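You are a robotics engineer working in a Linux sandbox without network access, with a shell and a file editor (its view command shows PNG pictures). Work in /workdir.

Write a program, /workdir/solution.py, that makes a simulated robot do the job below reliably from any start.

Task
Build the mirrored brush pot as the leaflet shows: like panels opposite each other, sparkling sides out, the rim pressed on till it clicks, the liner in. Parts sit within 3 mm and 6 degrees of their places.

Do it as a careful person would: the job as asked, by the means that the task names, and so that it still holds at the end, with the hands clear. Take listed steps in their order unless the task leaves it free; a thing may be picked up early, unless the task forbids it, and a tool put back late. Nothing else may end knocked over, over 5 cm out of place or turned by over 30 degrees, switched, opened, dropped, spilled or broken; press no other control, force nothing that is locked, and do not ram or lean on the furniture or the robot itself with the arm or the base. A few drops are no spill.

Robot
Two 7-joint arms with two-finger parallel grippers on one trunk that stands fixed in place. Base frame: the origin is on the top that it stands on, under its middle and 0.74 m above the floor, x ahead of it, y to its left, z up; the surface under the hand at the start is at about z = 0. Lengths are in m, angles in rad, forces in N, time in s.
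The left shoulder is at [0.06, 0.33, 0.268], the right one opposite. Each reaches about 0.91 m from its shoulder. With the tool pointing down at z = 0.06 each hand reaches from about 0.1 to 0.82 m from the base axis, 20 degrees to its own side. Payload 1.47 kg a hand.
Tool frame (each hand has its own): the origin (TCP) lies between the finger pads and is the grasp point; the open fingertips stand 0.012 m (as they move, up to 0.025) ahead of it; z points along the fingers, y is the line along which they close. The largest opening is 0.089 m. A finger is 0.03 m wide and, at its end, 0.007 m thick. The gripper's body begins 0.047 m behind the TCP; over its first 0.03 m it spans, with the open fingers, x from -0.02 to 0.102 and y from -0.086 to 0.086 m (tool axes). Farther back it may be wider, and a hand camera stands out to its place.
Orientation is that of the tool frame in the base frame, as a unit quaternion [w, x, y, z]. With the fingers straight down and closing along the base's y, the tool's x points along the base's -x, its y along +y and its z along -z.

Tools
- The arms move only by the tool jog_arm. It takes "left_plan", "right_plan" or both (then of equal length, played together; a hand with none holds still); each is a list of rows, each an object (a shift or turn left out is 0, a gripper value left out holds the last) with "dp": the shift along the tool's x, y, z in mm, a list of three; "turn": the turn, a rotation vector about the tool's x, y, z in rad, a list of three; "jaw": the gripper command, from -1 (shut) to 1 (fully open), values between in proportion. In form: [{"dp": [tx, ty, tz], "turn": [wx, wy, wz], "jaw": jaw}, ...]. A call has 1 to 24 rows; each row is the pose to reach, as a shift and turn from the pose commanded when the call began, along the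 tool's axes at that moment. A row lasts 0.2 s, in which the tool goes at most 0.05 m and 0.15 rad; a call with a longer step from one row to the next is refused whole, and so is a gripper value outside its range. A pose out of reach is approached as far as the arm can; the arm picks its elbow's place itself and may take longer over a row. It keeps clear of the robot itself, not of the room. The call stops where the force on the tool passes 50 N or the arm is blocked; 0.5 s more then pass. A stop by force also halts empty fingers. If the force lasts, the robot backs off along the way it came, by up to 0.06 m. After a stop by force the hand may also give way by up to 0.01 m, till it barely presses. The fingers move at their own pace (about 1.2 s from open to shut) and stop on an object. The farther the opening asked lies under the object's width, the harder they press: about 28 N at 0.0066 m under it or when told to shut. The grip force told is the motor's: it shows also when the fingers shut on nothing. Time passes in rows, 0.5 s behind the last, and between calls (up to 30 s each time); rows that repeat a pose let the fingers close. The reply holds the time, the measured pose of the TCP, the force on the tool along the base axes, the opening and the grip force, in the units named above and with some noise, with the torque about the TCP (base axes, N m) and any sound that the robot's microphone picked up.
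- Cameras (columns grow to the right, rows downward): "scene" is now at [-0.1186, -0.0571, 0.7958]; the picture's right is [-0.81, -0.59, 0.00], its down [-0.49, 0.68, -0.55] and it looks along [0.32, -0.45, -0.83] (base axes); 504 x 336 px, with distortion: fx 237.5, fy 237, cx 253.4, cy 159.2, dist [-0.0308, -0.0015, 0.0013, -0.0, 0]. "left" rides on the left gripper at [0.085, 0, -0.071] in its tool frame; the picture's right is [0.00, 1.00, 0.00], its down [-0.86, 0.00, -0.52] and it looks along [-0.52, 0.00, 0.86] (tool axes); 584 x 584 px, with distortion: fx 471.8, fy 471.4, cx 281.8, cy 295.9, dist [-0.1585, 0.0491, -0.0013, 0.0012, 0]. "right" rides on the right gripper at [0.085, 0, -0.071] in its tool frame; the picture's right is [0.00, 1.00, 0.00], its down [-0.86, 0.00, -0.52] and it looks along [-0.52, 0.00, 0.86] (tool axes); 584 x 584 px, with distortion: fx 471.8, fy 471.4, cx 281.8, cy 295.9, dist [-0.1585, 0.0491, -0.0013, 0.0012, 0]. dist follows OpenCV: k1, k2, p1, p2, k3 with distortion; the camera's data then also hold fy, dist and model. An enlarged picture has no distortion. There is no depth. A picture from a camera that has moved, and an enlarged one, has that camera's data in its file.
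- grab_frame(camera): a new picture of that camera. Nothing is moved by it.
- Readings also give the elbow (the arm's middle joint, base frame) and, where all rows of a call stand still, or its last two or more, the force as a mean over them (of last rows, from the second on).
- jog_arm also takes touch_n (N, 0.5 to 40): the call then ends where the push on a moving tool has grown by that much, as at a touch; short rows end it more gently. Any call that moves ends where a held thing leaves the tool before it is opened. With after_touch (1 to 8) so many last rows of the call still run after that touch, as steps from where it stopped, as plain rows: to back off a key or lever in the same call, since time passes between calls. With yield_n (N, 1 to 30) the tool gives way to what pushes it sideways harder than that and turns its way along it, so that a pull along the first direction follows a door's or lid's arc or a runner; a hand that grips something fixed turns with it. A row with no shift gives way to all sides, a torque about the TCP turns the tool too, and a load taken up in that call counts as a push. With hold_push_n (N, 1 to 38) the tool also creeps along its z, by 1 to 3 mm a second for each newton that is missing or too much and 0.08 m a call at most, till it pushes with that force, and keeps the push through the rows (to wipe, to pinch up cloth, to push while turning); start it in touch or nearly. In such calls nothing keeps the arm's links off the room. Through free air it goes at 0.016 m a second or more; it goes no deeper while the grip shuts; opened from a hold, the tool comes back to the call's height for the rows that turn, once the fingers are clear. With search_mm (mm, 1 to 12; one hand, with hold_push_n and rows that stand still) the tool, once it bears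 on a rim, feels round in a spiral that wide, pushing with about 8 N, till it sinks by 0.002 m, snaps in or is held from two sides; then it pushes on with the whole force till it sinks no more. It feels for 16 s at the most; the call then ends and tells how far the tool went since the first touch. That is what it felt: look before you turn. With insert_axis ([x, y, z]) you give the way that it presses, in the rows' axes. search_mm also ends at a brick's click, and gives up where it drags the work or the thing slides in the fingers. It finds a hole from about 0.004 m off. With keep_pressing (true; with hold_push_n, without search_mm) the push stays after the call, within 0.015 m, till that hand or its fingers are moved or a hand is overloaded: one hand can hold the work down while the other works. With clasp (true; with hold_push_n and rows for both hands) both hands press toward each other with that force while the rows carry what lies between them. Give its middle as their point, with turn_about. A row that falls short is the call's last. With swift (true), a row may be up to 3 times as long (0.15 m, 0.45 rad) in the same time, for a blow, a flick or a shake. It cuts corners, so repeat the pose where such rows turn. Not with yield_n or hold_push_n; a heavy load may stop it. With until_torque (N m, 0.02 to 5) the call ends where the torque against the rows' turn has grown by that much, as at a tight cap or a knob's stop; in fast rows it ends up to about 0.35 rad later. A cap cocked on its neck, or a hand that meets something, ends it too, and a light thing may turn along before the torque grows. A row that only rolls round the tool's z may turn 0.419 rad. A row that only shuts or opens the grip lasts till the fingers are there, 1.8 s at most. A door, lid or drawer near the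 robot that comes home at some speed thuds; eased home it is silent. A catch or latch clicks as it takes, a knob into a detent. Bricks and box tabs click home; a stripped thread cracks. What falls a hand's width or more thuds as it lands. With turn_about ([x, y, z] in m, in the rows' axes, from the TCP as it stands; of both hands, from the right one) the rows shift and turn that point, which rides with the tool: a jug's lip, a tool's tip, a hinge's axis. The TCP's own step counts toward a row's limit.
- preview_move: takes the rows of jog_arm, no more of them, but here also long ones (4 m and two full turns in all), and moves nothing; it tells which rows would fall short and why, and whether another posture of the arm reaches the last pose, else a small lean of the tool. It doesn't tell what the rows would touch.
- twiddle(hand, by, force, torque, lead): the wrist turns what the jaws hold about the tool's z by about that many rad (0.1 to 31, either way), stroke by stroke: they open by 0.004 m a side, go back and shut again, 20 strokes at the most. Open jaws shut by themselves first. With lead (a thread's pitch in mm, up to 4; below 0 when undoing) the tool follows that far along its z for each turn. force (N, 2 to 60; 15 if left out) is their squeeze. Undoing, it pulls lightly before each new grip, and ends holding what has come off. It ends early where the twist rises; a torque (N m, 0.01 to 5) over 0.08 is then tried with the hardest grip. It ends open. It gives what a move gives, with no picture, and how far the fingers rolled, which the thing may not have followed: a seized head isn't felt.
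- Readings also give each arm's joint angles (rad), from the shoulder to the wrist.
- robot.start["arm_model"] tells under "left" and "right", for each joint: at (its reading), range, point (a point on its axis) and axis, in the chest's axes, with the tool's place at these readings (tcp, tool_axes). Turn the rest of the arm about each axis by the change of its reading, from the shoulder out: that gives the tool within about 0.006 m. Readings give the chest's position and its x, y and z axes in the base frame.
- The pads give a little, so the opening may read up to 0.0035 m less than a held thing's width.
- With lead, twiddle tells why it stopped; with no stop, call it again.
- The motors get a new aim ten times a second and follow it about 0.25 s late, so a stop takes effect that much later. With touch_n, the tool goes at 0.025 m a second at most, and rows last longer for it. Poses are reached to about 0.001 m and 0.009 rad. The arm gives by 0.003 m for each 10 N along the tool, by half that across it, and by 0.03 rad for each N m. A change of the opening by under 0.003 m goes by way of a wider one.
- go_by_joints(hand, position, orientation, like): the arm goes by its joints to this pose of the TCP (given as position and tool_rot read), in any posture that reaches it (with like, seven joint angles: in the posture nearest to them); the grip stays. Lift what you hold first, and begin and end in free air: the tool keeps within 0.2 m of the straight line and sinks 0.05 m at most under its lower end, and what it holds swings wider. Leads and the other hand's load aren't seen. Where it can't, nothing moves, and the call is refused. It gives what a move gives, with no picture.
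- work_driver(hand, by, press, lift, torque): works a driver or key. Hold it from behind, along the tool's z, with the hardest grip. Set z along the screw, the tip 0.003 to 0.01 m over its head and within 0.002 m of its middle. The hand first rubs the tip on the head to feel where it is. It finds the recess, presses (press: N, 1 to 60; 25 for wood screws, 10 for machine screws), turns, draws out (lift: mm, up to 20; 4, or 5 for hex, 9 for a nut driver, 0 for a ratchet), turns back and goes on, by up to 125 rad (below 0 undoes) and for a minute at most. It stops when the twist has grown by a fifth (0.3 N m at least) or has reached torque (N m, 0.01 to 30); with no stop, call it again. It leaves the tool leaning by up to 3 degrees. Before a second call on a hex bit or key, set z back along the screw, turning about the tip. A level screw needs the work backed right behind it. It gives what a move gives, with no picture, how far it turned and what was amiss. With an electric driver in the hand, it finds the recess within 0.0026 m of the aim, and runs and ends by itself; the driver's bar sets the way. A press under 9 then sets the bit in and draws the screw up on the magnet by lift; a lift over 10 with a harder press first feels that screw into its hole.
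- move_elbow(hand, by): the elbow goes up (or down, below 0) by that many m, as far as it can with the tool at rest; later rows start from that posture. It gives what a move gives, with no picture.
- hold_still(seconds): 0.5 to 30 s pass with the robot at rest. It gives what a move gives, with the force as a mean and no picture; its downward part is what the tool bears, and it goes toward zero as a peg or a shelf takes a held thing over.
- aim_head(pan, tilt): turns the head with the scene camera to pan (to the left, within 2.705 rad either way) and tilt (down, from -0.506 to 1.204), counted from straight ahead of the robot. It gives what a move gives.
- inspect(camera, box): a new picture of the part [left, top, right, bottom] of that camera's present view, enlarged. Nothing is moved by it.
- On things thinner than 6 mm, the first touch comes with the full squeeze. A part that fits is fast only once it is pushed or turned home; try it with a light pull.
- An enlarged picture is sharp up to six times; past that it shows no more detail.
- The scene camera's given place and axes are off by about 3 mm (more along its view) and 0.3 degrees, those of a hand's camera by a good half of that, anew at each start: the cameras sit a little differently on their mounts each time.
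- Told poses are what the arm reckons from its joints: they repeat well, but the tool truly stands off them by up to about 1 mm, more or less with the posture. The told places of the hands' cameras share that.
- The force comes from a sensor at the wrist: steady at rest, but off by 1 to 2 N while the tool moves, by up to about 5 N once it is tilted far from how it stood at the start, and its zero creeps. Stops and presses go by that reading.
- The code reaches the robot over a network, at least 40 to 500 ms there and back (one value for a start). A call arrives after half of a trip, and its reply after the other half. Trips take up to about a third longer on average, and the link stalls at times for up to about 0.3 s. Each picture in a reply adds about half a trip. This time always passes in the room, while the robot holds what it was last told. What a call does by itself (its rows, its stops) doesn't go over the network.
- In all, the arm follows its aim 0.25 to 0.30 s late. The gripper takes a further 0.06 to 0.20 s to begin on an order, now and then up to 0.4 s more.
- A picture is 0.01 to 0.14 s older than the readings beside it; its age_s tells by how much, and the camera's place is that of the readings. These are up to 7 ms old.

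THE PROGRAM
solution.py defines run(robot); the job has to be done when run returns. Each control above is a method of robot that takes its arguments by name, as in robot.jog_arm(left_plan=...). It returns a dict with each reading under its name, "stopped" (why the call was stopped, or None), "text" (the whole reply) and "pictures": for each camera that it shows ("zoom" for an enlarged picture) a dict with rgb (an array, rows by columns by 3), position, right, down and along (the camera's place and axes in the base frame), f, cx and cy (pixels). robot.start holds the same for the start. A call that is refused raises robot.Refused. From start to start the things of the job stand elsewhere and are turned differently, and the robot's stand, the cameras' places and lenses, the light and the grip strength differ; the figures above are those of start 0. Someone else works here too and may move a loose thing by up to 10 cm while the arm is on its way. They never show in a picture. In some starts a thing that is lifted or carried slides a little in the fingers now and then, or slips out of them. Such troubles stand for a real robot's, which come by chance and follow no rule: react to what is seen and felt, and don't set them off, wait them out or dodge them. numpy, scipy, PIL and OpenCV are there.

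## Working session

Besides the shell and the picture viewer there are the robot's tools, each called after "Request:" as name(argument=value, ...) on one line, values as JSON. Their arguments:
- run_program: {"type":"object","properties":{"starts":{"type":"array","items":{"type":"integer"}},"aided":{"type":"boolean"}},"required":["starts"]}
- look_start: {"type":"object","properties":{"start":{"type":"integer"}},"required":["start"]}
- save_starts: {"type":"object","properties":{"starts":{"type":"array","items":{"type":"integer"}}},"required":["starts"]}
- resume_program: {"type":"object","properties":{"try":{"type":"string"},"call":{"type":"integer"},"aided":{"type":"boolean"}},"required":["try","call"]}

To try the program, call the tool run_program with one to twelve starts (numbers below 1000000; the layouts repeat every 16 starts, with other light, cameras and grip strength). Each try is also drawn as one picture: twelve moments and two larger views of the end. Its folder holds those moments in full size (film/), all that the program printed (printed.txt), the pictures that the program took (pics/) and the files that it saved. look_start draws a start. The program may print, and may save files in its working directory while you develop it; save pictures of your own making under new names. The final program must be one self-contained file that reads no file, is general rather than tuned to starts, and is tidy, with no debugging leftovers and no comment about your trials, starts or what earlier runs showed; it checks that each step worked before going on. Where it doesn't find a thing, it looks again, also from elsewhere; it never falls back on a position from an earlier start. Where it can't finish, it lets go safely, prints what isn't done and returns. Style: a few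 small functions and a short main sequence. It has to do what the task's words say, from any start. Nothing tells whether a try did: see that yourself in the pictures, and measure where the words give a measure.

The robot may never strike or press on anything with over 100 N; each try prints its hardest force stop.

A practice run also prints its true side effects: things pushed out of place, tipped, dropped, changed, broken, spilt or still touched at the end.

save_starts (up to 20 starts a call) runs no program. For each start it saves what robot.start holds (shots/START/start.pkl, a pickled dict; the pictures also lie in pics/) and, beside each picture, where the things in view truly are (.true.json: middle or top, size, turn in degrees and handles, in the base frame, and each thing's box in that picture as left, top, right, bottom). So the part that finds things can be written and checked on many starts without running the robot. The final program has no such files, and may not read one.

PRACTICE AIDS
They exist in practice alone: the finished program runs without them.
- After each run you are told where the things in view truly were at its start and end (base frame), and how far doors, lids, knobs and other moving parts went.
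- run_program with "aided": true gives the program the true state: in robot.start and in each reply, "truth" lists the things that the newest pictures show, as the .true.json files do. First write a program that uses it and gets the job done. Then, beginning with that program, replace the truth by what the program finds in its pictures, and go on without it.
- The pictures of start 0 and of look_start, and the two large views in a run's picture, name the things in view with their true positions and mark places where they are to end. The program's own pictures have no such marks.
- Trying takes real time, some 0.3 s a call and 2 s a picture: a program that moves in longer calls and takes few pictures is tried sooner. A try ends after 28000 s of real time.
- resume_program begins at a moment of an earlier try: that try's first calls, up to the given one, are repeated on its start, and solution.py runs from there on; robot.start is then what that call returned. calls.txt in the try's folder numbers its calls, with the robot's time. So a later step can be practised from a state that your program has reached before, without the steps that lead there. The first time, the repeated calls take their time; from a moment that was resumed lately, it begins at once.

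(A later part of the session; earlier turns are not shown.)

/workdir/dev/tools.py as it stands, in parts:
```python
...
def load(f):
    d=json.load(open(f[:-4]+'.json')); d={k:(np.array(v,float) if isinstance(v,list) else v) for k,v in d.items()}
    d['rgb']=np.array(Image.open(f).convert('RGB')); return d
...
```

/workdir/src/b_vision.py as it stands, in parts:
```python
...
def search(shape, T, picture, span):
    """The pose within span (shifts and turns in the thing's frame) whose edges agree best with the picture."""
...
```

```bash
cd /workdir && cat dev/base.py dev/e3.py dev/e4.py dev/lib.py dev/t3.py dev/sheet.py
```

```text
import numpy as np, pickle, cv2, re, time
from scipy.spatial.transform import Rotation as Rot

def quat(q): return Rot.from_quat([q[1], q[2], q[3], q[0]]).as_matrix()
def rz(a): return Rot.from_euler('z', a).as_matrix()
def ry(a): return Rot.from_euler('y', a).as_matrix()
def wrap(a, p=2*np.pi): return (a + p/2) % p - p/2
FLIP = np.diag([1., -1., -1.])
def tool(head, lean=0.): return rz(head) @ ry(lean) @ FLIP
CAM = np.array([0.085, 0, -0.071]); CAM_AX = np.array([-0.5167, 0, 0.8561])
np.set_printoptions(precision=4, suppress=True, linewidth=200)

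class Arm:
    def __init__(s, robot, hand='right'):
        s.robot, s.hand = robot, hand
        s.base = np.array([0.06, -0.33 if hand == 'right' else 0.33, 0])
        s.take(robot.start)
    def take(s, r):
        s.r = r
        s.p = np.array(r[s.hand + '_position']); s.R = quat(r[s.hand + '_tool_rot'])
        s.f = np.array(r[s.hand + '_force']); s.open = r[s.hand + '_opening']
        return r
    def show(s, tag=''):
        r = s.r
        skip = ('left' if s.hand == 'right' else 'right', 'chest', 'head', 'text', 'pictures', 'truth', s.hand + '_elbow', s.hand + ' joints', s.hand + '_joint')
        print(tag, (r['stopped'] or '')[11:62], ' '.join('%s=%s' % (k.replace(s.hand + '_', '')[:5], v) for k, v in r.items() if not k.startswith(skip + ('stopped', 'clock'))))
    def polar(s, p, R):
        d = p - s.base; b = np.arctan2(d[1], d[0])
        h, l, t = Rot.from_matrix(R @ FLIP).as_euler('ZYX')
        return np.array([b, np.hypot(d[0], d[1]), d[2], wrap(h - b), l, t])
    def cart(s, c):
        return s.base + [c[1] * np.cos(c[0]), c[1] * np.sin(c[0]), c[2]], Rot.from_euler('ZYX', [c[0] + c[3], c[4], c[5]]).as_matrix() @ FLIP
    def rows(s, poses, jaw=None):
        rows = [dict(dp=list(s.R.T @ (np.array(p) - s.p) * 1000), turn=list(Rot.from_matrix(s.R.T @ R).as_rotvec())) for p, R in poses]
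        if jaw is not None:
            for r in rows: r['jaw'] = jaw
        return rows
    def jog(s, poses, jaw=None, **kw):
        return s.take(s.robot.jog_arm(**{s.hand + '_plan': s.rows(poses, jaw)}, **kw))
    def swing(s, p, R, jaw=None):
        a, b = s.polar(s.p, s.R), s.polar(np.array(p, float), R); d = b - a
        n = int(max(np.linalg.norm([d[0] * max(a[1], b[1]), d[1], d[2]]) / 0.04, np.linalg.norm([d[0] + d[3], d[4], d[5]]) / 0.13)) + 1
        P = [s.cart(a + d * i / n) for i in range(1, n + 1)]
        for i in range(0, n, 22):
            r = s.jog(P[i:i + 22], jaw)
            if r['stopped']: break
        return r
    def move(s, p=None, R=None, jaw=None, step=0.04, **kw):
        p = s.p if p is None else np.array(p, float); R = s.R if R is None else R
        w = Rot.from_matrix(s.R.T @ R).as_rotvec()
        n = min(24, int(max(np.linalg.norm(p - s.p) / step, np.linalg.norm(w) / 0.13)) + 1)
        return s.jog([(s.p + (p - s.p) * i / n, s.R @ Rot.from_rotvec(w * i / n).as_matrix()) for i in range(1, n + 1)], jaw, **kw)
    def grip(s, jaw):
        return s.take(s.robot.jog_arm(**{s.hand + '_plan': [dict(jaw=jaw)]}))
    def view(s, target, dist, head, lean):
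        R = tool(head, lean)
        return s.swing(np.array(target) - R @ (CAM + CAM_AX * dist), R)

def jaw(w): return w / 0.0445 - 1

def project(pic, P):
    d = np.atleast_2d(P) - pic['position']
    z = d @ pic['along']; x = d @ pic['right'] / z; y = d @ pic['down'] / z
    if 'dist' in pic:
        k1, k2, p1, p2, k3 = pic['dist']; r2 = x * x + y * y
        k = 1 + r2 * (k1 + r2 * (k2 + r2 * k3))
        x, y = x * k + 2 * p1 * x * y + p2 * (r2 + 2 * x * x), y * k + p1 * (r2 + 2 * y * y) + 2 * p2 * x * y
    return np.stack([pic['f'] * x + pic['cx'], pic.get('fy', pic['f']) * y + pic['cy']], -1)

def camnow(a):
    if not hasattr(a, 'lens'): a.lens = a.robot.start['pictures'].get(a.hand) or a.robot.grab_frame(camera=a.hand)['pictures'][a.hand]
    c = dict(a.lens)
    c['position'] = a.p + a.R @ CAM; c['along'] = a.R @ CAM_AX; c['right'] = a.R[:, 1]; c['down'] = np.cross(c['along'], c['right'])
    return c

def zoom(a, P, size):
    c = camnow(a); u, v = project(c, np.array(P, float))[0]
    H, W = c['rgb'].shape[:2]
    h = np.clip(size / 2 * c['f'] / ((np.array(P) - c['position']) @ c['along']), 20, min(H, W) / 2)
    u = np.clip(u, h, W - h); v = np.clip(v, h, H - h)
    return a.robot.inspect(camera=a.hand, box=[int(u - h), int(v - h), int(u + h), int(v + h)])

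def things(r, name): return [t for t in r['truth'] if name in t['name']]
def alpha(a, p, h): return abs(wrap(h - np.arctan2(p[1] + 0.33, p[0] - 0.06)))
def at(p, z): return np.array([p[0], p[1], z])
def near(r, name, p):
    t = min(things(r, name), key=lambda t: np.linalg.norm(np.array(t['centre']) - p)); return t
def pick(a, p, h, w, name, size=0.1):
    R = tool(h); a.swing(at(p, 0.29), R, jaw=jaw(w))
    a.move(at(p, p[2] + 0.06), R); zoom(a, p - [0, 0, 0.03], size)
    a.move(p, R, touch_n=5); a.move(p, R); a.grip(-1); a.show('grip ' + name)
    a.move(a.p + [0, 0, 0.03], step=0.006); a.move(at(p, 0.29)); a.show('up')
def hover(a, p, h, name, size=0.12):
    R = tool(h); a.swing(at(p, 0.29), R); a.move(p, R); a.move(p, R)
    r = robot_.grab_frame(camera='right'); zoom(a, a.p - [0, 0, 0.11], size); t = near(r, name, p - [0, 0, 0.05]); print('  in hand', np.array(t['centre']) - a.p, t['yaw'] - np.degrees(h), t['tilt'])
def run(robot):
    global robot_; robot_ = robot
    a = Arm(robot); l = Arm(robot, 'left'); c = np.array([0.255, -0.458, 0.012])
    for dz in (-2, -2, 2, 2, 1, 1, 1, -3):
        a.move(a.p + [0, 0, dz / 1000]); a.show('dz %d' % dz)
    a.grip(jaw(0.034)); a.move(at(a.p, 0.29))
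    p = np.array([0.201, -0.739, 0.136])
    pick(a, p, -1.2, 0.08, 'liner', 0.14)
    hover(a, at(c, 0.295), -0.157, 'liner')
    a.move(at(c, 0.27), step=0.002, touch_n=5); a.show('enter')
    a.move(at(c, 0.155), step=0.005, touch_n=5); a.show('seat'); zoom(l, at(c, 0.15), 0.14)
    a.grip(jaw(0.07)); a.show('open'); a.move(at(c, 0.24)); zoom(l, at(c, 0.15), 0.14); robot.grab_frame(camera='right')
def at(p, z): return np.array([p[0], p[1], z])
def bearing(p): return np.arctan2(p[1] + 0.33, p[0] - 0.06)
def run(robot):
    a = Arm(robot); l = Arm(robot, 'left'); out = []; T = {}
    def keep(tag, r):
        for t in r['truth']: T[t['name']] = t
        out.append(dict(tag=tag, pic=list(r['pictures'].values())[0], truth=r['truth'], p=a.p, R=a.R, q=a.r['right_joint angles'], text=a.r['text']))
    l.move(at(l.p, 0.38)); l.move([0.36, 0.2, 0.38])
    a.move(at(a.p, 0.42))
    for b in np.radians([-80, -35, 10, 55]):
        a.swing(a.base + [0.3 * np.cos(b), 0.3 * np.sin(b), 0.42], tool(b, -0.45)); keep('survey', robot.grab_frame(camera='right'))
    c = np.array(T['stone pot foot']['centre']); b = bearing(c)
    r = max(np.linalg.norm((c - a.base)[:2]), 0.17); p = a.base + [r * np.cos(b), r * np.sin(b), 0.22]
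    a.swing(at(p, 0.3), tool(b + 1.7))
    for al in (1.7, 0, -1.7):
        a.swing(p, tool(b + al)); keep('cal', zoom(a, at(c, 0.024), 0.18))
    a.move(at(a.p, 0.3))
    c = np.array(T['panel block']['centre']); h = np.radians(T['panel block']['yaw'] + 90)
    for lean in (0.0, -1.0):
        a.view(at(c, 0.075), 0.32, h, lean); keep('panels', zoom(a, at(c, 0.075), 0.22))
    pickle.dump(out, open('data.pkl', 'wb'))
import pickle,time,json,sys,glob
from PIL import Image
exec(open('/workdir/src/a_geom.py').read()+open('/workdir/src/b_vision.py').read())
np.set_printoptions(precision=2,suppress=True,linewidth=200)
def mmdeg(v): return np.r_[v[:3]*1000,np.degrees(v[3:])]
def draw(pic,items,txt='',k=1):
    im=np.clip(pic.rgb*255./max(np.percentile(pic.rgb,99),1),0,255).astype(np.uint8); im=cv2.resize(im,None,fx=k,fy=k,interpolation=cv2.INTER_CUBIC if k>1 else cv2.INTER_AREA)
    for sh,T in items:
        for u in pic.outline(sh,T)[0]:
            x,y=np.round((u+.5)*k-.5).astype(int); im[y,x]=(255,0,255) if sh is not POST and sh is not RIM else (0,0,255)
    cv2.putText(im,txt,(3,14),0,0.5,(255,0,0)); return im
def sheet(ims,c,out='/tmp/v.png'):
    h=max(i.shape[0] for i in ims); w=max(i.shape[1] for i in ims); W=np.zeros((h*((len(ims)+c-1)//c),w*c,3),np.uint8)
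    for i,m in enumerate(ims): W[h*(i//c):h*(i//c)+m.shape[0],w*(i%c):w*(i%c)+m.shape[1]]=m
    Image.fromarray(W).save(out)
def loadpic(f):
    d=json.load(open(f[:-4]+'.json')); d={k:(np.array(v,float) if isinstance(v,list) else v) for k,v in d.items()}
    d['rgb']=np.array(Image.open(f).convert('RGB')); return d
exec(open('/workdir/dev/lib.py').read())
ims=[]
def tl(d):
    M=np.eye(4); M[:3,:3]=d['R']; M[:3,3]=d['p']; return M
for s in range(16,28):
    D=pickle.load(open(f'/workdir/runs/011_start{s}/data.pkl','rb'))
    T={t['name']:t for d in D for t in d['truth']}
    G=pose(*T['stone pot foot']['centre'][:2],0,np.radians(T['stone pot foot']['yaw']))
    obs=[];o=[];t0=time.time()
    for d in D[4:7]:
        p=Picture(d['pic'],told_camera(d['pic']),fingers(tl(d),.089))
        F,sc=fit(FOOT,G@pose(.004,-.003,0,.03),p,leeway(12,12,7,yaw=5),LEVEL)
        obs.append((p.camera,inv(p.camera)@F)); o.append('%s %.2f'%(mmdeg(to_vector(inv(G)@F)),sc))
        if s in(16,24): ims.append(draw(p,[(FOOT,F)]))
    A=np.vstack([np.c_[-C[:3,:3],np.eye(3)[:,:2]] for C,M in obs]); b=np.concatenate([(C@M)[:3,3] for C,M in obs]); x=np.linalg.lstsq(A,b)[0]
    print(s,'cam',x[:3]*1000,'foot',(x[3:]-G[:2,3])*1000,'res',(A@x-b)*1000,[x[-4:] for x in o],'%.1fs'%(time.time()-t0))
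sheet(ims,3)
import sys,glob
from PIL import Image, ImageDraw, ImageOps
import argparse
ap=argparse.ArgumentParser(); ap.add_argument('files',nargs='+'); ap.add_argument('-c',type=int,default=3); ap.add_argument('-s',type=int,default=584); ap.add_argument('-r',action='store_true'); ap.add_argument('-a',action='store_true'); ap.add_argument('-o',default='/tmp/v.png')
a=ap.parse_args()
n=len(a.files); W=Image.new('RGB',(a.s*min(a.c,n),a.s*((n+a.c-1)//a.c)))
for i,f in enumerate(a.files):
    im=Image.open(f).convert('RGB')
    if a.r: im=im.rotate(180)
    if a.a: im=ImageOps.autocontrast(im,cutoff=0.5,preserve_tone=True)
    k=a.s/max(im.size); im=im.resize((int(im.size[0]*k),int(im.size[1]*k)),Image.LANCZOS)
    ImageDraw.Draw(im).text((3,3),f[-40:],fill=(255,0,255))
    W.paste(im,(a.s*(i%a.c),a.s*(i//a.c)))
W.save(a.o)
```

```bash
cd /workdir && cat dev/e2.py && ls runs && ls runs/009_start13/pics runs/008_start4/pics runs/010_start13/pics runs/003_start0/pics | head -150
```

```text
def alpha(a, p, h): return abs(wrap(h - np.arctan2(p[1] + 0.33, p[0] - 0.06)))
def at(p, z): return np.array([p[0], p[1], z])
def near(r, name, p):
    t = min(things(r, name), key=lambda t: np.linalg.norm(np.array(t['centre']) - p)); return t
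def pick(a, p, h, w, name, size=0.1):
    R = tool(h); a.swing(at(p, 0.29), R, jaw=jaw(w))
    a.move(at(p, p[2] + 0.06), R); zoom(a, p - [0, 0, 0.03], size)
    a.move(p, R, touch_n=5); a.move(p, R); a.grip(-1); a.show('grip ' + name)
    a.move(a.p + [0, 0, 0.03], step=0.006); a.move(at(p, 0.29)); a.show('up')
def hover(a, p, h, name, size=0.12):
    R = tool(h); a.swing(at(p, 0.29), R); a.move(p, R); a.move(p, R)
    r = robot_.grab_frame(camera='right'); zoom(a, a.p - [0, 0, 0.11], size); t = near(r, name, p - [0, 0, 0.05]); print('  in hand', np.array(t['centre']) - a.p, t['yaw'] - np.degrees(h), t['tilt'])
def run(robot):
    global robot_; robot_ = robot
    a = Arm(robot); l = Arm(robot, 'left'); S = robot.start
    foot = things(S, 'foot')[0]; c = np.array(foot['centre']); fy = np.radians(foot['yaw'])
    l.move(l.p + [0, 0.08, 0.03])
    R = tool(np.pi / 2, 0.7); l.move(c + [0, 0, 0.1] - R @ (CAM + CAM_AX * 0.65), R)
    for k, post in enumerate(things(S, 'grooved')):
        pc = np.array(post['centre']); py = np.radians(post['yaw']); ty = fy + k * np.pi / 2
        s = c + rz(ty) @ [-0.036, -0.036, 0]
        g = min(np.arange(4) * np.pi / 2, key=lambda g: max(alpha(a, pc, py + g), alpha(a, s, ty + g)))
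        pick(a, at(pc, 0.13), py + g, 0.032, 'grooved')
        hover(a, at(s, 0.15), ty + g, 'grooved')
        a.move(at(s, 0.125), tool(ty + g), step=0.002, touch_n=5); a.show('seat')
        a.grip(jaw(0.032)); a.move(at(s, 0.2)); a.move(at(s, 0.29))
    for k, pan in zip((0, 2, 1, 3), things(S, 'mirror') + things(S, 'glitter')):
        pc = np.array(pan['centre']); py = np.radians(pan['yaw']); ty = fy + k * np.pi / 2
        s = c + rz(ty) @ [0, -0.036, 0]
        g = min((0, np.pi), key=lambda g: max(alpha(a, pc, py + g), alpha(a, s, ty + g)))
        pick(a, at(pc, 0.11), py + g, 0.022, 'panel')
        hover(a, at(s, 0.252), ty + g, pan['name'])
        zoom(l, at(s, 0.16), 0.14)
        a.move(at(s, 0.225), tool(ty + g), step=0.002, touch_n=5); a.show('enter')
        a.move(at(s, 0.12), tool(ty + g), step=0.005, touch_n=5); a.show('seat')
        a.grip(jaw(0.018)); a.move(at(s, 0.2)); a.move(at(s, 0.29))
    rim = things(S, 'rim')[0]; pc = np.array(rim['centre']); py = np.radians(rim['yaw'])
    h = max(py + np.arange(4) * np.pi / 2, key=lambda h: np.linalg.norm(pc + tool(h) @ [0, 0.0375, 0] - a.base))
    pick(a, at(pc + tool(h) @ [0, 0.0375, 0], 0.027), h, 0.04, 'rim', 0.18)
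    h = min(fy + np.arange(4) * np.pi / 2, key=lambda h: alpha(a, c, h)); s = c + tool(h) @ [0, 0.0375, 0]
    hover(a, at(s, 0.18), h, 'rim'); zoom(l, at(c, 0.15), 0.14)
    a.move(at(s, 0.15), tool(h), step=0.0015, touch_n=4); a.show('rim down'); zoom(l, at(c, 0.15), 0.14)
    a.grip(jaw(0.034)); a.move(at(s, 0.22)); r = zoom(l, at(c, 0.15), 0.14)
    for t in r['truth']: print(t['name'], rz(-fy) @ (np.array(t['centre']) - c) + [0, 0, .012], t['yaw'] - foot['yaw'], t['tilt'])
002_start0
003_start0
004_start0
005_start2
006_start2
007_start2
008_start4
009_start13
010_start13
011_start16
011_start17
011_start18
011_start19
011_start20
011_start21
011_start22
011_start23
011_start24
011_start25
011_start26
011_start27
runs/003_start0/pics:
000_left.json
000_left.png
000_right.json
000_right.png
000_scene.json
000_scene.png
003_zoom.json
003_zoom.png
004_zoom.json
004_zoom.png
005_zoom.json
005_zoom.png
006_zoom.json
006_zoom.png
007_zoom.json
007_zoom.png
008_zoom.json
008_zoom.png
009_zoom.json
009_zoom.png
010_zoom.json
010_zoom.png
013_right.json
013_right.png
014_zoom.json
014_zoom.png
015_zoom.json
015_zoom.png
016_zoom.json
016_zoom.png
017_zoom.json
017_zoom.png
019_zoom.json
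019_zoom.png
021_zoom.json
021_zoom.png
024_zoom.json
024_zoom.png
026_zoom.json
026_zoom.png
030_zoom.json
030_zoom.png
034_zoom.json
034_zoom.png

runs/008_start4/pics:
000_left.json
000_left.png
000_right.json
000_right.png
000_scene.json
000_scene.png
007_zoom.json
007_zoom.png
008_right.json
008_right.png
012_zoom.json
012_zoom.png
014_right.json
014_right.png
018_right.json
018_right.png
019_zoom.json
019_zoom.png
023_zoom.json
023_zoom.png
024_zoom.json
024_zoom.png
025_zoom.json
025_zoom.png
040_zoom.json
040_zoom.png
051_right.json
051_right.png
054_right.json
054_right.png
057_right.json
057_right.png
060_zoom.json
060_zoom.png

runs/009_start13/pics:
000_left.json
000_left.png
000_right.json
000_right.png
000_scene.json
000_scene.png
007_zoom.json
007_zoom.png
020_right.json
020_right.png
021_zoom.json
021_zoom.png
030_zoom.json
030_zoom.png
041_right.json
041_right.png
042_zoom.json
042_zoom.png
051_zoom.json
051_zoom.png
062_right.json
062_right.png
063_zoom.json
063_zoom.png
072_zoom.json
072_zoom.png
083_right.json
083_right.png
084_zoom.json
084_zoom.png
093_zoom.json
093_zoom.png
104_right.json
104_right.png
105_zoom.json
105_zoom.png
106_zoom.json
106_zoom.png
116_zoom.json
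116_zoom.png
126_right.json
126_right.png
127_zoom.json
127_zoom.png
128_zoom.json
128_zoom.png
138_zoom.json
138_zoom.png
149_right.json
149_right.png
150_zoom.json
150_zoom.png
151_zoom.json
151_zoom.png
162_zoom.json
162_zoom.png
172_right.json
172_right.png
173_zoom.json
173_zoom.png
174_zoom.json
174_zoom.png
185_zoom.json
185_zoom.png
196_right.json
196_right.png
197_zoom.json
```

View /workdir/start0/pics/000_scene.png

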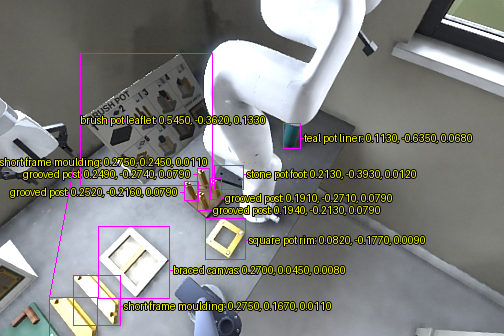

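```bash
cd /workdir/runs/009_start13/pics && python3 /workdir/dev/sheet.py -r -a -c 4 -s 400 007_zoom.png 021_zoom.png 063_zoom.png 084_zoom.png 093_zoom.png 105_zoom.png 150_zoom.png 173_zoom.png 185_zoom.png 197_zoom.png 083_right.png 172_right.png; cat 021_zoom.json
```

```text
{"position": [0.2008, -0.5731, 0.2201], "right": [-0.9878, 0.1558, -0.0018], "down": [0.1323, 0.8445, 0.5189], "along": [0.0823, 0.5123, -0.8548], "f": 928.9, "cx": 293.2, "cy": 395.9, "age_s": 0.113}
```

View /tmp/v.png

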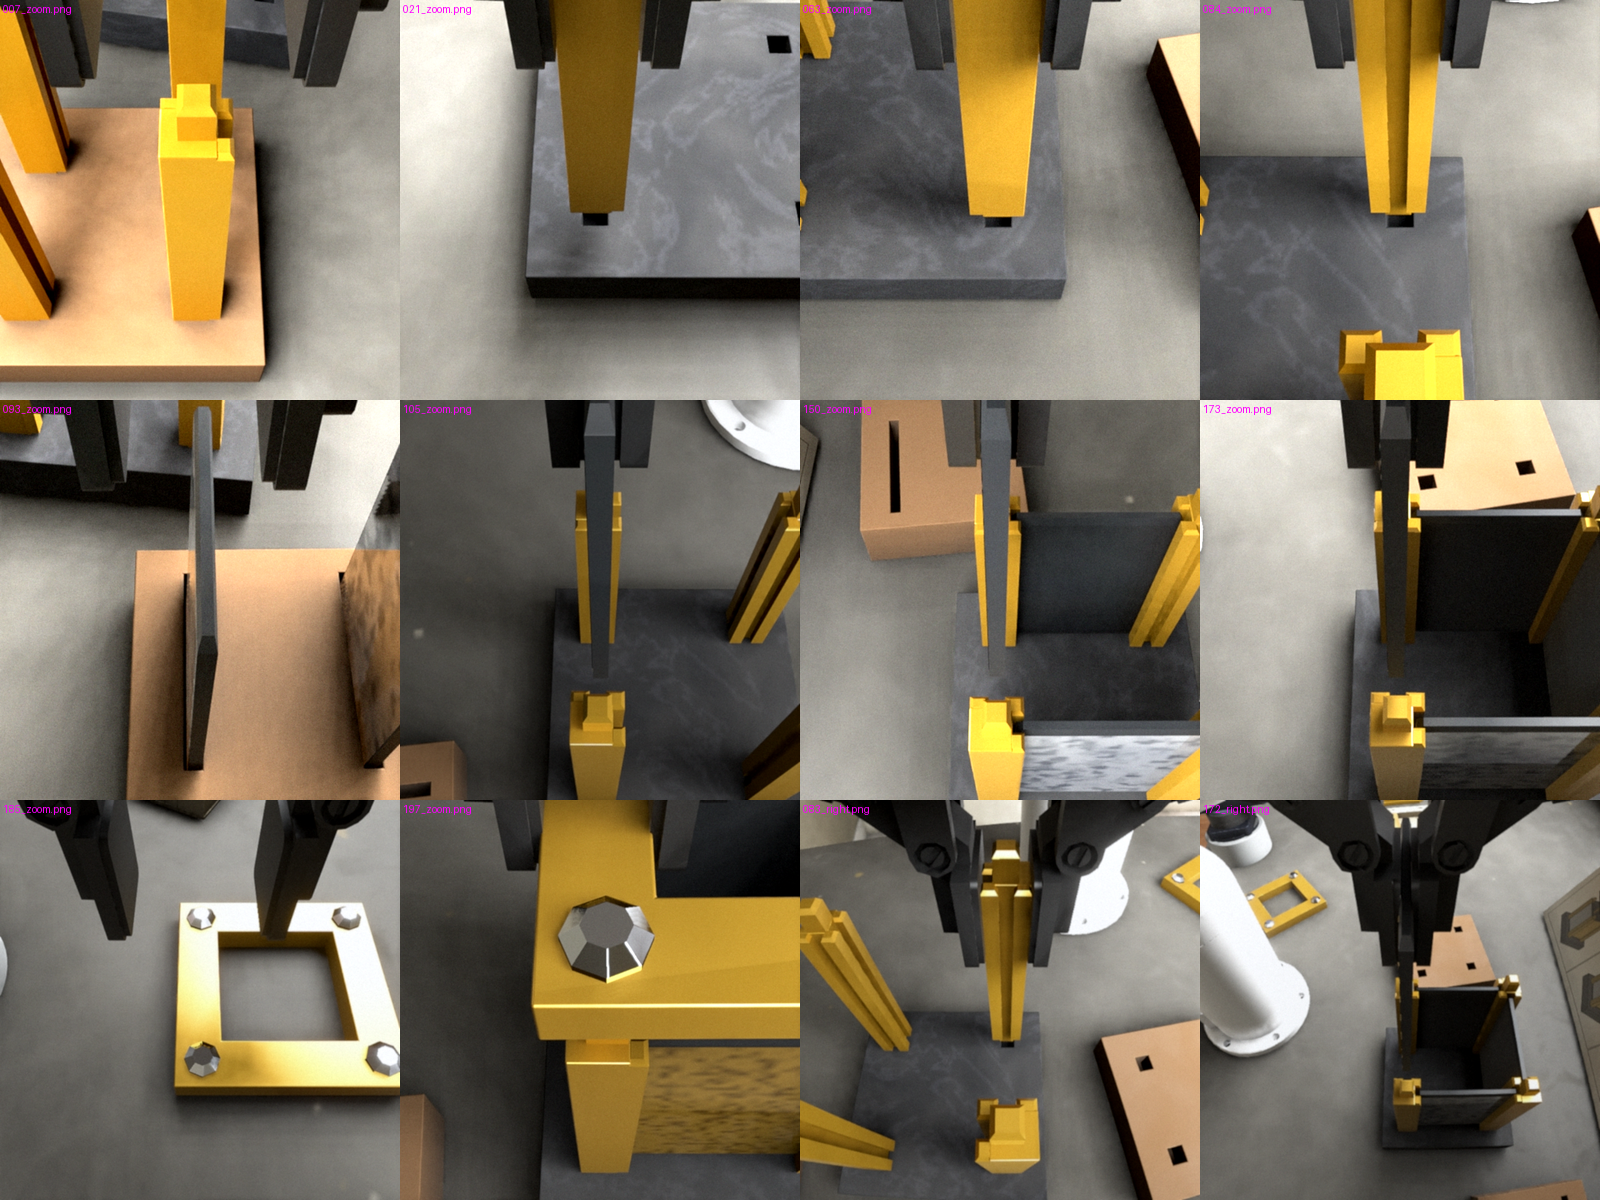

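```bash
cd /workdir && cat dev/e1.py | head -40; python3 - <<'E'
import pickle,json,glob,numpy as np
S=pickle.load(open('shots/0/start.pkl','rb'))
print(S.keys()); 
for j in S['arm_model']['right']['joints'] if 'joints' in S['arm_model']['right'] else S['arm_model']['right'].items(): print(j)
for s in range(16):
    T={}
    for f in glob.glob(f'shots/{s}/pics/*.true.json'):
        d=json.load(open(f)); d=d if isinstance(d,list) else d.get('things',d)
        for t in d: T[t['name']]=t
    o=[]
    for n in ('foot','post block','panel block','rim','liner'):
        t=[t for k,t in T.items() if n in k]
        if not t: o.append('%-22s'%(n[:5]+' ?')); continue
        c=np.array(t[0]['centre'][:2])-(0.06,-0.33); b=np.degrees(np.arctan2(c[1],c[0]))
        o.append('%s r%3d b%4d y%4d'%(n[:5],np.hypot(*c)*1000,b,t[0]['yaw']))
    print(s,' | '.join(o))
print(T.keys())
E
```

```text
def run(robot):
    a = Arm(robot); l = Arm(robot, 'left')
    foot = things(robot.start, 'foot')[0]; c = np.array(foot['centre']); fy = np.radians(foot['yaw'])
    posts = things(robot.start, 'grooved')
    post = max(posts, key=lambda t: t['centre'][0] + t['centre'][1]); pc = np.array(post['centre']); py = np.radians(post['yaw'])
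    l.move(l.p + [0, 0.08, 0.03])
    R = tool(np.pi / 2, 0.7); l.move(c + [0, 0, 0.08] - R @ (CAM + CAM_AX * 0.5), R); l.show('left')
    R = tool(py + np.pi)
    a.swing([pc[0], pc[1], 0.28], R, jaw=jaw(0.032))
    a.move([pc[0], pc[1], 0.19], R); zoom(a, pc + [0, 0, 0.03], 0.09); robot.grab_frame(camera='right')
    a.move([pc[0], pc[1], 0.13], R, touch_n=5); a.show('down')
    a.move([pc[0], pc[1], 0.13], R); a.show('fix')
    zoom(l, a.p, 0.25)
    a.grip(-1); a.show('grip'); robot.grab_frame(camera='right')
    a.move(a.p + [0, 0, 0.02], step=0.004); a.show('lift')
    a.move(a.p + [0, 0, 0.13]); a.show('lift'); robot.grab_frame(camera='right')
    zoom(a, a.p - [0, 0, 0.04], 0.10)
    ty = fy + np.pi / 2 * np.round(wrap(py - fy) / (np.pi / 2))
    s = c + rz(ty) @ [-0.036, -0.036, 0]; R = tool(ty + np.pi)
    a.swing([s[0], s[1], 0.28], R)
    a.move([s[0], s[1], 0.15], R); a.move([s[0], s[1], 0.147], R); a.show('hover')
    r = zoom(a, [s[0], s[1], 0.03], 0.06); print(things(r, 'grooved'), s)
    zoom(l, [s[0], s[1], 0.1], 0.25); zoom(l, [s[0], s[1], 0.03], 0.08)
    for z in (0.142, 0.140, 0.138, 0.136, 0.134, 0.132, 0.131, 0.130, 0.129):
        a.move([s[0], s[1], z], R); a.show('in %.3f' % z)
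    for k in range(3):
        a.move(a.p - [0, 0, 0.002]); a.show('push')
        if a.f[2] > 25: break
    zoom(l, [s[0], s[1], 0.03], 0.08)
    for k in range(8):
        a.move(a.p + [0, 0, 0.002]); a.show('pull')
        if a.p[2] > 0.134: break
    r = robot.grab_frame(camera='right'); print(things(r, 'foot'))
    a.move([s[0], s[1], 0.13], R); a.show('back')
    a.move(a.p + a.R[:, 1] * 0.03, step=0.003); a.show('drag y')
    r = robot.grab_frame(camera='right'); print(things(r, 'foot'))
    a.move(a.p + a.R[:, 0] * 0.05, step=0.003); a.show('drag x')
    r = robot.grab_frame(camera='right'); print(things(r, 'foot'))
    a.grip(jaw(0.032)); a.move(a.p + [0, 0, 0.08]); zoom(a, a.p - [0, 0, 0.13], 0.14)
dict_keys(['stopped', 'text', 'clock', 'left_position', 'left_tool_rot', 'left_force', 'left_torque', 'left_opening', 'left_gripper_force', 'left_joint angles', 'left_elbow', 'right_position', 'right_tool_rot', 'right_force', 'right_torque', 'right_opening', 'right_gripper_force', 'right_joint angles', 'right_elbow', 'chest position', 'chest axes', 'head pan, tilt', 'pictures', 'arm_model'])
('at', [-1.51128, -0.26372, -0.03281, 1.97327, -0.00855, 1.431, 1.59942])
('range', [[-3.05433, 3.05433], [-2.02458, 2.05949], [-3.05433, 3.05433], [-0.05236, 3.15905], [-3.05433, 3.05433], [-1.65806, 3.10669], [-3.05433, 3.05433]])
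('point', [[0.06, -0.33, 0.0], [0.06, -0.33, 0.0], [0.0555, -0.2537, 0.2829], [0.0568, -0.3044, 0.2966], [0.0663, -0.6542, 0.326], [0.0663, -0.6542, 0.326], [0.0685, -0.7303, 0.229]])
('axis', [[0.0, 0.0, 1.0], [0.9982, 0.0595, 0.0], [-0.0155, 0.2603, 0.9654], [0.9996, 0.0279, 0.0085], [0.0288, -0.99, -0.1383], [0.9996, 0.0291, 0.0001], [0.0001, -0.001, -1.0]])
('slides', [False, False, False, False, False, False, False])
('tcp', [0.0685, -0.7304, 0.0792])
('tool_axes', [[-1.0, -0.0005, -0.0001], [-0.0005, 1.0, -0.001], [0.0001, -0.001, -1.0]])
0 foot r165 b -22 y 106 | post  ?                | panel r351 b -47 y-107 | rim r154 b  81 y-176 | liner r309 b -80 y -17
1 foot r179 b  35 y -87 | post  r265 b  71 y -88 | panel r224 b -20 y -62 | rim r432 b  46 y-113 | liner r145 b -59 y  61
2 foot r137 b   0 y -94 | post  r219 b  37 y -90 | panel r271 b -64 y -68 | rim r200 b  75 y  81 | liner r326 b -37 y 175
3 foot r162 b   9 y-105 | post  r212 b  53 y -92 | panel r290 b -39 y -85 | rim r332 b  74 y 105 | liner r278 b -69 y 152
4 foot r237 b  -4 y  75 | post  r150 b  56 y -96 | panel r228 b -67 y -81 | rim r386 b  43 y  44 | liner r402 b -83 y  41
5 foot r144 b -24 y  -9 | post  r231 b  27 y -98 | panel r350 b -49 y -56 | rim r135 b  88 y  82 | liner r197 b -82 y -93
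6 foot r183 b -18 y  -1 | post  r262 b  20 y -78 | panel r316 b -55 y -82 | rim r282 b  52 y 172 | liner r328 b -20 y -90
7 foot r162 b  -4 y 115 | post  r193 b  53 y -95 | panel r296 b -51 y-108 | rim r313 b  68 y  83 | liner r150 b -82 y  53
8 foot r218 b -32 y-168 | post  r163 b  12 y -95 | panel r382 b -52 y -67 | rim r224 b  51 y-151 | liner r136 b -80 y 142
9 foot r168 b  -4 y  66 | post  r219 b  37 y -90 | panel r294 b -46 y -78 | rim r297 b  60 y  18 | liner r183 b -91 y 124
10 foot r248 b -37 y -89 | post  r139 b -89 y -73 | panel r353 b -66 y -93 | rim r124 b  90 y-155 | liner r528 b -79 y -78
11 foot r140 b -24 y  86 | post  r248 b  18 y -94 | panel r262 b -81 y-118 | rim r267 b  56 y  93 | liner r361 b -56 y   1
12 foot r230 b -28 y -77 | post  ?                | panel r360 b -66 y -73 | rim r195 b  63 y -85 | liner r165 b -72 y-170
13 foot r233 b -33 y  -9 | post  r225 b   7 y -89 | panel r399 b -53 y -93 | rim r171 b  81 y-151 | liner r432 b -70 y-173
14 foot r146 b -29 y  80 | post  r183 b  21 y -92 | panel r337 b -50 y -97 | rim r411 b  30 y 129 | liner r177 b -92 y  46
15 foot r174 b  22 y  85 | post  r234 b  72 y -84 | panel r259 b -24 y -78 | rim r463 b  49 y   6 | liner r131 b -51 y 130
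dict_keys(['stone pot foot', 'grooved post', 'crushed mirror panel', 'glitter panel', 'teal pot liner', 'square pot rim', 'brush pot leaflet', 'braced canvas', 'panel block', 'post block'])
```

```bash
cd /workdir && ls runs/005_start2 runs/006_start2 runs/007_start2; head -c 3000 runs/005_start2/printed.txt; head -c 1500 runs/006_start2/printed.txt;  head -c 2500 runs/007_start2/printed.txt; python3 -c "
import pickle
R=pickle.load(open('runs/005_start2/reach.pkl','rb')); print(type(R),len(R)); k=list(R)[0]; print(k, str(R[k])[:900] if isinstance(R,dict) else '')"
```

```text
runs/005_start2:
calls.txt
film
film.png
pics
printed.txt
reach.pkl
solution.py

runs/006_start2:
calls.txt
film
film.png
pics
printed.txt
solution.py

runs/007_start2:
calls.txt
film
film.png
pics
printed.txt
solution.py
 {'stopped': None, 'clock': 6.5, 'position': [0.36, -0.3297, 0.3299], 'tool_rot': [0.003, 1.0, 0.0, 0.003], 'force': [0.2, -0.2, 0.3], 'torque': [0.02, 0.03, 0.0], 'opening': 0.0889, 'gripper_force': 0.0}
 {'stopped': None, 'clock': 57.7, 'position': [0.2171, -0.3301, 0.2494], 'tool_rot': [0.0, 1.0, 0.0, 0.002], 'force': [0.0, -0.2, 0.2], 'torque': [0.03, -0.01, 0.0], 'opening': 0.0696, 'gripper_force': 0.1}
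 {'stopped': None, 'clock': 61.4, 'position': [0.2182, -0.3313, 0.0715], 'tool_rot': [0.001, 1.0, 0.0, 0.0], 'force': [0.0, 0.1, 0.1], 'torque': [-0.03, 0.01, 0.0], 'opening': 0.0696, 'gripper_force': 0.1, 'right hand out of reach, approached as far as the arm can': 'row 5 (row 5: joint 2, 4 at its end (1 is at the shoulder); short by 0.011 m and 0.0 rad)'}
touch {'stopped': None, 'clock': 63.6, 'position': [0.2204, -0.3306, 0.0667], 'tool_rot': [0.002, 1.0, -0.001, -0.007], 'force': [-0.1, 0.0, 0.4], 'torque': [0.0, -0.03, 0.0], 'opening': 0.0696, 'gripper_force': 0.1, 'right hand out of reach, approached as far as the arm can': 'row 3 (row 3: joint 2, 4 at its end (1 is at the shoulder); short by 0.004 m and 0.0 rad)'}
press {'stopped': None, 'clock': 64.8, 'position': [0.2214, -0.33, 0.0608], 'tool_rot': [0.002, 1.0, 0.0, -0.007], 'force': [-0.1, -0.2, 0.2], 'mean force': [0.31, 0.05, -0.07], 'torque': [0.03, -0.02, 0.0], 'opening': 0.0696, 'gripper_force': 0.1, 'right hand out of reach, approached as far as the arm can': 'row 2 (row 2: joint 2, 4 at its end (1 is at the shoulder); short by 0.0 m and 0.0 rad)'}
drag {'stopped': None, 'clock': 67.7, 'position': [0.25, -0.33, 0.0378], 'tool_rot': [0.001, 1.0, 0.0, -0.003], 'force': [-4.0, 0.1, 11.4], 'torque': [0.01, -0.03, 0.01], 'opening': 0.0731, 'gripper_force': 5.5}
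[{'name': 'stone pot foot', 'centre': [0.197, -0.33, 0.012], 'size': [0.116, 0.116, 0.024], 'yaw': -94.0, 'tilt': 0, 'foot_top_z': [0.0, 0.024]}]
drag {'stopped': 'stopped in row 3 (right hand): the held thing left the tool; the commanded pose is now the measured one', 'clock': 69.3, 'position': [0.2547, -0.3302, 0.0368], 'tool_rot': [0.002, 1.0, -0.001, -0.002], 'force': [1.5, -0.4, 4.8], 'torque': [-0.06, -0.06, 0.03], 'opening': 0.0721, 'gripper_force': 0.3, 'stopped in row 3 (right hand)': 'the held thing left the tool; the commanded pose is now the measured one'}
[{'name': 'stone pot foot', 'centre': [0.197, -0.33, 0.012], 'size': [0.116, 0.116, 0.024], 'yaw': -94.0, 'tilt': 0, 'foot_top_z': [0.0, 0.024]}]
drag {'stopped': None, 'clock': 72.6, 'position': [0.284, -0.3282, 0.0184], 'tool_rot': [0.0, 1.0, 0.0, -0.002], 'force': [-1.8, 1.6, 10.2], 'torque': [0.2, -0.2, 0.05], 'opening': 0.0721, 'gripper_force': 3.8}
[{'name': 'stone pot foot', 'centre': [0.197, -0.33, 0.012], 'size': [0.116, 0.116, 0.024], 'yaw': -94.0, 'tilt': 0, 'foot_top_z': [0.0, 0.024]}]
 {'stopped': None, 'clock': 6.5, 'position': [0.2029, -0.3301, 0.3161], 'tool_rot': [0.001, 0.992, 0.002, -0.125], 'force': [0.4, -0.2, 0.1], 'torque': [0.02, 0.04, -0.01], 'opening': 0.0, 'gripper_force': 22.7}
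 {'stopped': None, 'clock': 8.7, 'position': [0.2031, -0.3293, 0.0667], 'tool_rot': [0.001, 0.992, 0.0, -0.126], 'force': [-0.1, -0.1, 0.2], 'torque': [0.01, -0.03, -0.01], 'opening': 0.0, 'gripper_force': 22.8}
touch {'stopped': "stopped in row 8 (right hand): the force on the tool changed by as much as was asked; the commanded pose now lies on the row's line, as far along as the tool got", 'clock': 10.9, 'position': [0.2034, -0.3297, 0.0512], 'tool_rot': [0.001, 0.992, 0.0, -0.124], 'force': [-0.2, -0.2, 0.9], 'torque': [0.02, 0.0, 0.01], 'opening': 0.0, 'gripper_force': 21.9, 'stopped in row 8 (right hand)': "the force on the tool changed by as much as was asked; the commanded pose now lies on the row's line, as far along as the tool got"}
press {'stopped': "stopped in row 6 (right hand): the force on the tool changed by as much as was asked; the commanded pose now lies on the row's line, as far along as the tool got", 'clock': 12.8, 'position': [0.2035, -0.3298, 0.0512], 'tool_rot': [0.001, 0.992, 0.0, -0.124], 'force': [-0.1, -0.1, 0.4], 'torque': [-0.01, -0.06, 0.0], 'opening': 0.0, 'gripper_force': 22.5, 'stopped in row 6 (right hand)': "the force on the tool changed by as much as was asked; the commanded pose now lies on the row's line, as far along as the too {'stopped': None, 'clock': 6.5, 'position': [0.2033, -0.3302, 0.3168], 'tool_rot': [-0.001, 0.992, 0.0, -0.128], 'force': [-0.2, -0.4, 0.1], 'torque': [0.04, -0.03, -0.02], 'opening': 0.0, 'gripper_force': 22.7}
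 {'stopped': None, 'clock': 8.7, 'position': [0.2038, -0.3297, 0.0661], 'tool_rot': [-0.002, 0.991, -0.001, -0.131], 'force': [0.0, 0.3, 0.3], 'torque': [-0.03, -0.02, 0.01], 'opening': 0.0, 'gripper_force': 22.8}
touch {'stopped': "stopped in row 7 (right hand): the force on the tool changed by as much as was asked; the commanded pose now lies on the row's line, as far along as the tool got", 'clock': 10.8, 'position': [0.2031, -0.3295, 0.0512], 'tool_rot': [-0.002, 0.992, -0.001, -0.129], 'force': [-0.1, 0.2, 1.0], 'torque': [-0.03, 0.06, 0.01], 'opening': 0.0, 'gripper_force': 22.6, 'stopped in row 7 (right hand)': "the force on the tool changed by as much as was asked; the commanded pose now lies on the row's line, as far along as the tool got"}
press {'stopped': None, 'clock': 12.2, 'position': [0.2033, -0.3295, 0.0511], 'tool_rot': [-0.002, 0.992, -0.001, -0.13], 'force': [-9.3, -0.2, 22.4], 'torque': [-0.05, 0.13, -0.01], 'opening': 0.0, 'gripper_force': 22.5}
drag {'stopped': None, 'clock': 14.6, 'position': [0.2305, -0.3299, 0.0514], 'tool_rot': [-0.002, 0.991, -0.001, -0.134], 'force': [-14.9, 0.1, 24.7], 'torque': [-0.03, 0.16, 0.0], 'opening': 0.0, 'gripper_force': 22.5}
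[{'name': 'stone pot foot', 'centre': [0.199, -0.33, 0.012], 'size': [0.116, 0.116, 0.024], 'yaw': -94.0, 'tilt': 0, 'foot_top_z': [0.0, 0.024]}]
drag {'stopped': 'stopped in row 5 (right hand): the force on the tool passed its limit at 50 N (the readings are from after the stop); the commanded pose is now the measured one', 'clock': 16.6, 'position': [0.2424, -0.3296, 0.0515], 'tool_rot': [-0.004, 0.991, -0.002, -0.134], 'force': [0.5, -0.8, 0.7], 'torque': [0.04, 0.0, -0.02], 'opening': 0.0, 'gripper_force': 22.6, 'stops so far': '1, the hardest at 50 N', 'stopped in row 5 (right hand)': 'the force on the tool passed its limit at 50 N (the readings are from after the stop); the commanded pose is now the measured one'}
[{'name': 'stone pot foot', 'centre': [0.2, -0.33, 0.012], 'size': [0.116, 0.116, 0.024], 'yaw': -93.0, 'tilt': 0, 'foot_top_z': [0.0, 0.024]}]
drag {'stopped': None, 'clock': 19.3, 'position': [0.2722, -0.3302, 0.0514], 'tool_rot': [-0.004, 0.991, -0.001, -0.135], 'force': [0.3, -0.2, -0.2], 'torque': [0.02, 0.05, -0.01], 'opening': 0.0, 'gripper_force<class 'list'> 198
(1, -150, 0.01, 0, 'right hand would fall short: row 5, 6, 7, 8, 9, 10 (row 5: joint 4, 7 at its end (1 is at the shoulder); short by 0.017 m and 0.0 rad; no clear posture reaches the last pose from here)') 
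```

```bash
cd /workdir && sed -n '/def run/,$p' runs/005_start2/solution.py | head -20; python3 - <<'E'
import pickle,re
R=pickle.load(open('runs/005_start2/reach.pkl','rb'))
from collections import defaultdict
D=defaultdict(list)
for j,al,z,l,t in R:
    m=re.search(r'\(row (\d+): (.*?); short by ([\d.]+) m',t)
    D[(j,z,l)].append('%d:%s'%(al,'%s/%d/%s'%(m[1],float(m[3])*1000,m[2].replace(' at its end (1 is at the shoulder)','').replace('joint ','j').replace(', ','')[:12]) if m else 'ok'))
for k,v in D.items():
    if k[0]!=1: print(k,' '.join(v))
E
```

```text
def run(robot):
    a = Arm(robot)
    foot = things(robot.start, 'foot')[0]; c = np.array(foot['centre'])
    a.swing([0.36, -0.33, 0.33], tool(0)); a.show()
    out = []
    for j in (1, jaw(0.03)):
        a.grip(j)
        for al in range(-150, 151, 30):
            for z in (0.01, 0.13, 0.26):
                for th in ((-0.5, -0.25, 0, 0.25, 0.5) if j < 1 else (0,)):
                    rs = (0.36, 0.26, 0.22, 0.2, 0.18, 0.16, 0.14, 0.12, 0.10, 0.08)
                    r = robot.preview_move(right_plan=a.rows([([0.06 + d, -0.33, z], tool(np.radians(al), th)) for d in rs]))
                    out.append((j, al, z, th, r['text']))
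    pickle.dump(out, open('reach.pkl', 'wb'))
    a.grip(jaw(0.07))
    a.move([c[0] + 0.02, c[1], 0.25]); a.show()
    a.move([c[0] + 0.02, c[1], 0.06]); a.show()
    a.move([c[0] + 0.02, c[1], 0.02], touch_n=4, step=0.003); a.show('touch')
    a.jog([(a.p, a.R)] * 4, hold_push_n=20); a.show('press')
    for k in range(3):
(-0.3258426966292135, 0.01, -0.5) -150:8/5/the arm woul -120:9/19/the arm woul -90:7/9/the arm woul -60:5/18/the arm woul -30:4/5/the arm woul 0:3/11/the arm woul 30:5/14/the arm woul 60:5/11/j4 90:7/9/the arm woul 120:9/19/the arm woul 150:9/23/the arm woul
(-0.3258426966292135, 0.01, -0.25) -150:7/6/j47 -120:7/10/j47 -90:6/8/the arm woul -60:5/20/the arm woul -30:4/6/j4 0:6/6/the arm woul 30:6/5/the arm woul 60:5/12/j4 90:7/22/j4 120:8/17/j4 150:7/8/j47
(-0.3258426966292135, 0.01, 0) -150:5/17/j47 -120:6/19/j4 -90:6/20/j4 -60:6/20/j4 -30:6/19/j4 0:6/19/j4 30:6/20/j4 60:6/20/j4 90:6/20/j4 120:6/19/j4 150:6/20/j4
(-0.3258426966292135, 0.01, 0.25) -150:3/20/the arm woul -120:5/15/j4 -90:7/22/j4 -60:8/17/j4 -30:9/18/j4 0:9/19/the arm woul 30:9/18/j4 60:8/20/j4 90:6/10/the arm woul 120:4/5/the arm woul 150:4/6/j4
(-0.3258426966292135, 0.01, 0.5) -150:5/15/the arm woul -120:5/11/j4 -90:7/9/the arm woul -60:9/15/the arm woul -30:10/18/the arm woul 0:10/8/the arm woul 30:9/6/the arm woul 60:9/16/the arm woul 90:7/9/the arm woul 120:5/18/the arm woul 150:4/10/the arm woul
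(-0.3258426966292135, 0.13, -0.5) -150:9/15/the arm woul -120:9/8/the arm woul -90:8/13/the arm woul -60:8/21/the arm woul -30:3/21/j24 0:2/13/j4 30:3/27/j24 60:6/10/j24 90:8/14/the arm woul 120:9/16/the arm woul 150:9/18/the arm woul
(-0.3258426966292135, 0.13, -0.25) -150:8/11/the arm woul -120:9/16/the arm woul -90:8/10/the arm woul -60:8/15/the arm woul -30:6/12/j24 0:5/15/j24 30:5/5/j24 60:7/10/j24 90:8/10/the arm woul 120:9/19/the arm woul 150:8/20/the arm woul
(-0.3258426966292135, 0.13, 0) -150:7/10/the arm woul -120:8/5/the arm woul -90:7/10/the arm woul -60:8/4/the arm woul -30:8/6/the arm woul 0:8/10/the arm woul 30:8/10/the arm woul 60:9/22/the arm woul 90:8/10/the arm woul 120:8/5/the arm woul 150:7/9/the arm woul
(-0.3258426966292135, 0.13, 0.25) -150:5/21/j47 -120:7/10/j24 -90:8/10/the arm woul -60:9/11/the arm woul -30:10/23/the arm woul 0:10/15/the arm woul 30:10/21/the arm woul 60:9/9/the arm woul 90:8/12/the arm woul 120:7/4/the arm woul 150:6/12/j24
(-0.3258426966292135, 0.13, 0.5) -150:3/33/j47 -120:6/10/j24 -90:8/14/the arm woul -60:9/5/the arm woul -30:9/6/the arm woul 0:10/18/the arm woul 30:9/5/the arm woul 60:9/5/the arm woul 90:8/11/the arm woul 120:7/11/the arm woul 150:3/26/j4
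(-0.3258426966292135, 0.26, -0.5) -150:10/20/the arm woul -120:10/20/the arm woul -90:9/19/the arm woul -60:8/10/the arm woul -30:8/19/the arm woul 0:8/23/j2 30:8/12/the arm woul 60:8/15/the arm woul 90:8/4/the arm woul 120:10/19/the arm woul 150:10/18/the arm woul
(-0.3258426966292135, 0.26, -0.25) -150:10/10/the arm woul -120:10/20/the arm woul -90:9/20/the arm woul -60:9/19/the arm woul -30:10/21/the arm woul 0:10/16/the arm woul 30:10/19/the arm woul 60:9/10/the arm woul 90:9/23/the arm woul 120:9/8/the arm woul 150:10/15/the arm woul
(-0.3258426966292135, 0.26, 0) -150:10/10/the arm woul -120:9/10/the arm woul -90:8/9/the arm woul -60:9/9/the arm woul -30:10/10/the arm woul 0:10/10/the arm woul 30:10/19/the arm woul 60:9/15/the arm woul 90:9/21/the arm woul 120:9/18/the arm woul 150:10/21/the arm woul
(-0.3258426966292135, 0.26, 0.25) -150:7/10/the arm woul -120:9/19/the arm woul -90:8/8/the arm woul -60:9/8/the arm woul -30:10/10/the arm woul 0:10/13/the arm woul 30:10/10/the arm woul 60:9/8/the arm woul 90:9/20/the arm woul 120:8/8/the arm woul 150:8/10/the arm woul
(-0.3258426966292135, 0.26, 0.5) -150:6/6/the arm woul -120:8/10/the arm woul -90:8/5/the arm woul -60:10/20/the arm woul -30:10/20/the arm woul 0:10/20/the arm woul 30:10/13/the arm woul 60:10/23/the arm woul 90:9/19/the arm woul 120:8/19/the arm woul 150:6/10/the arm woul
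```

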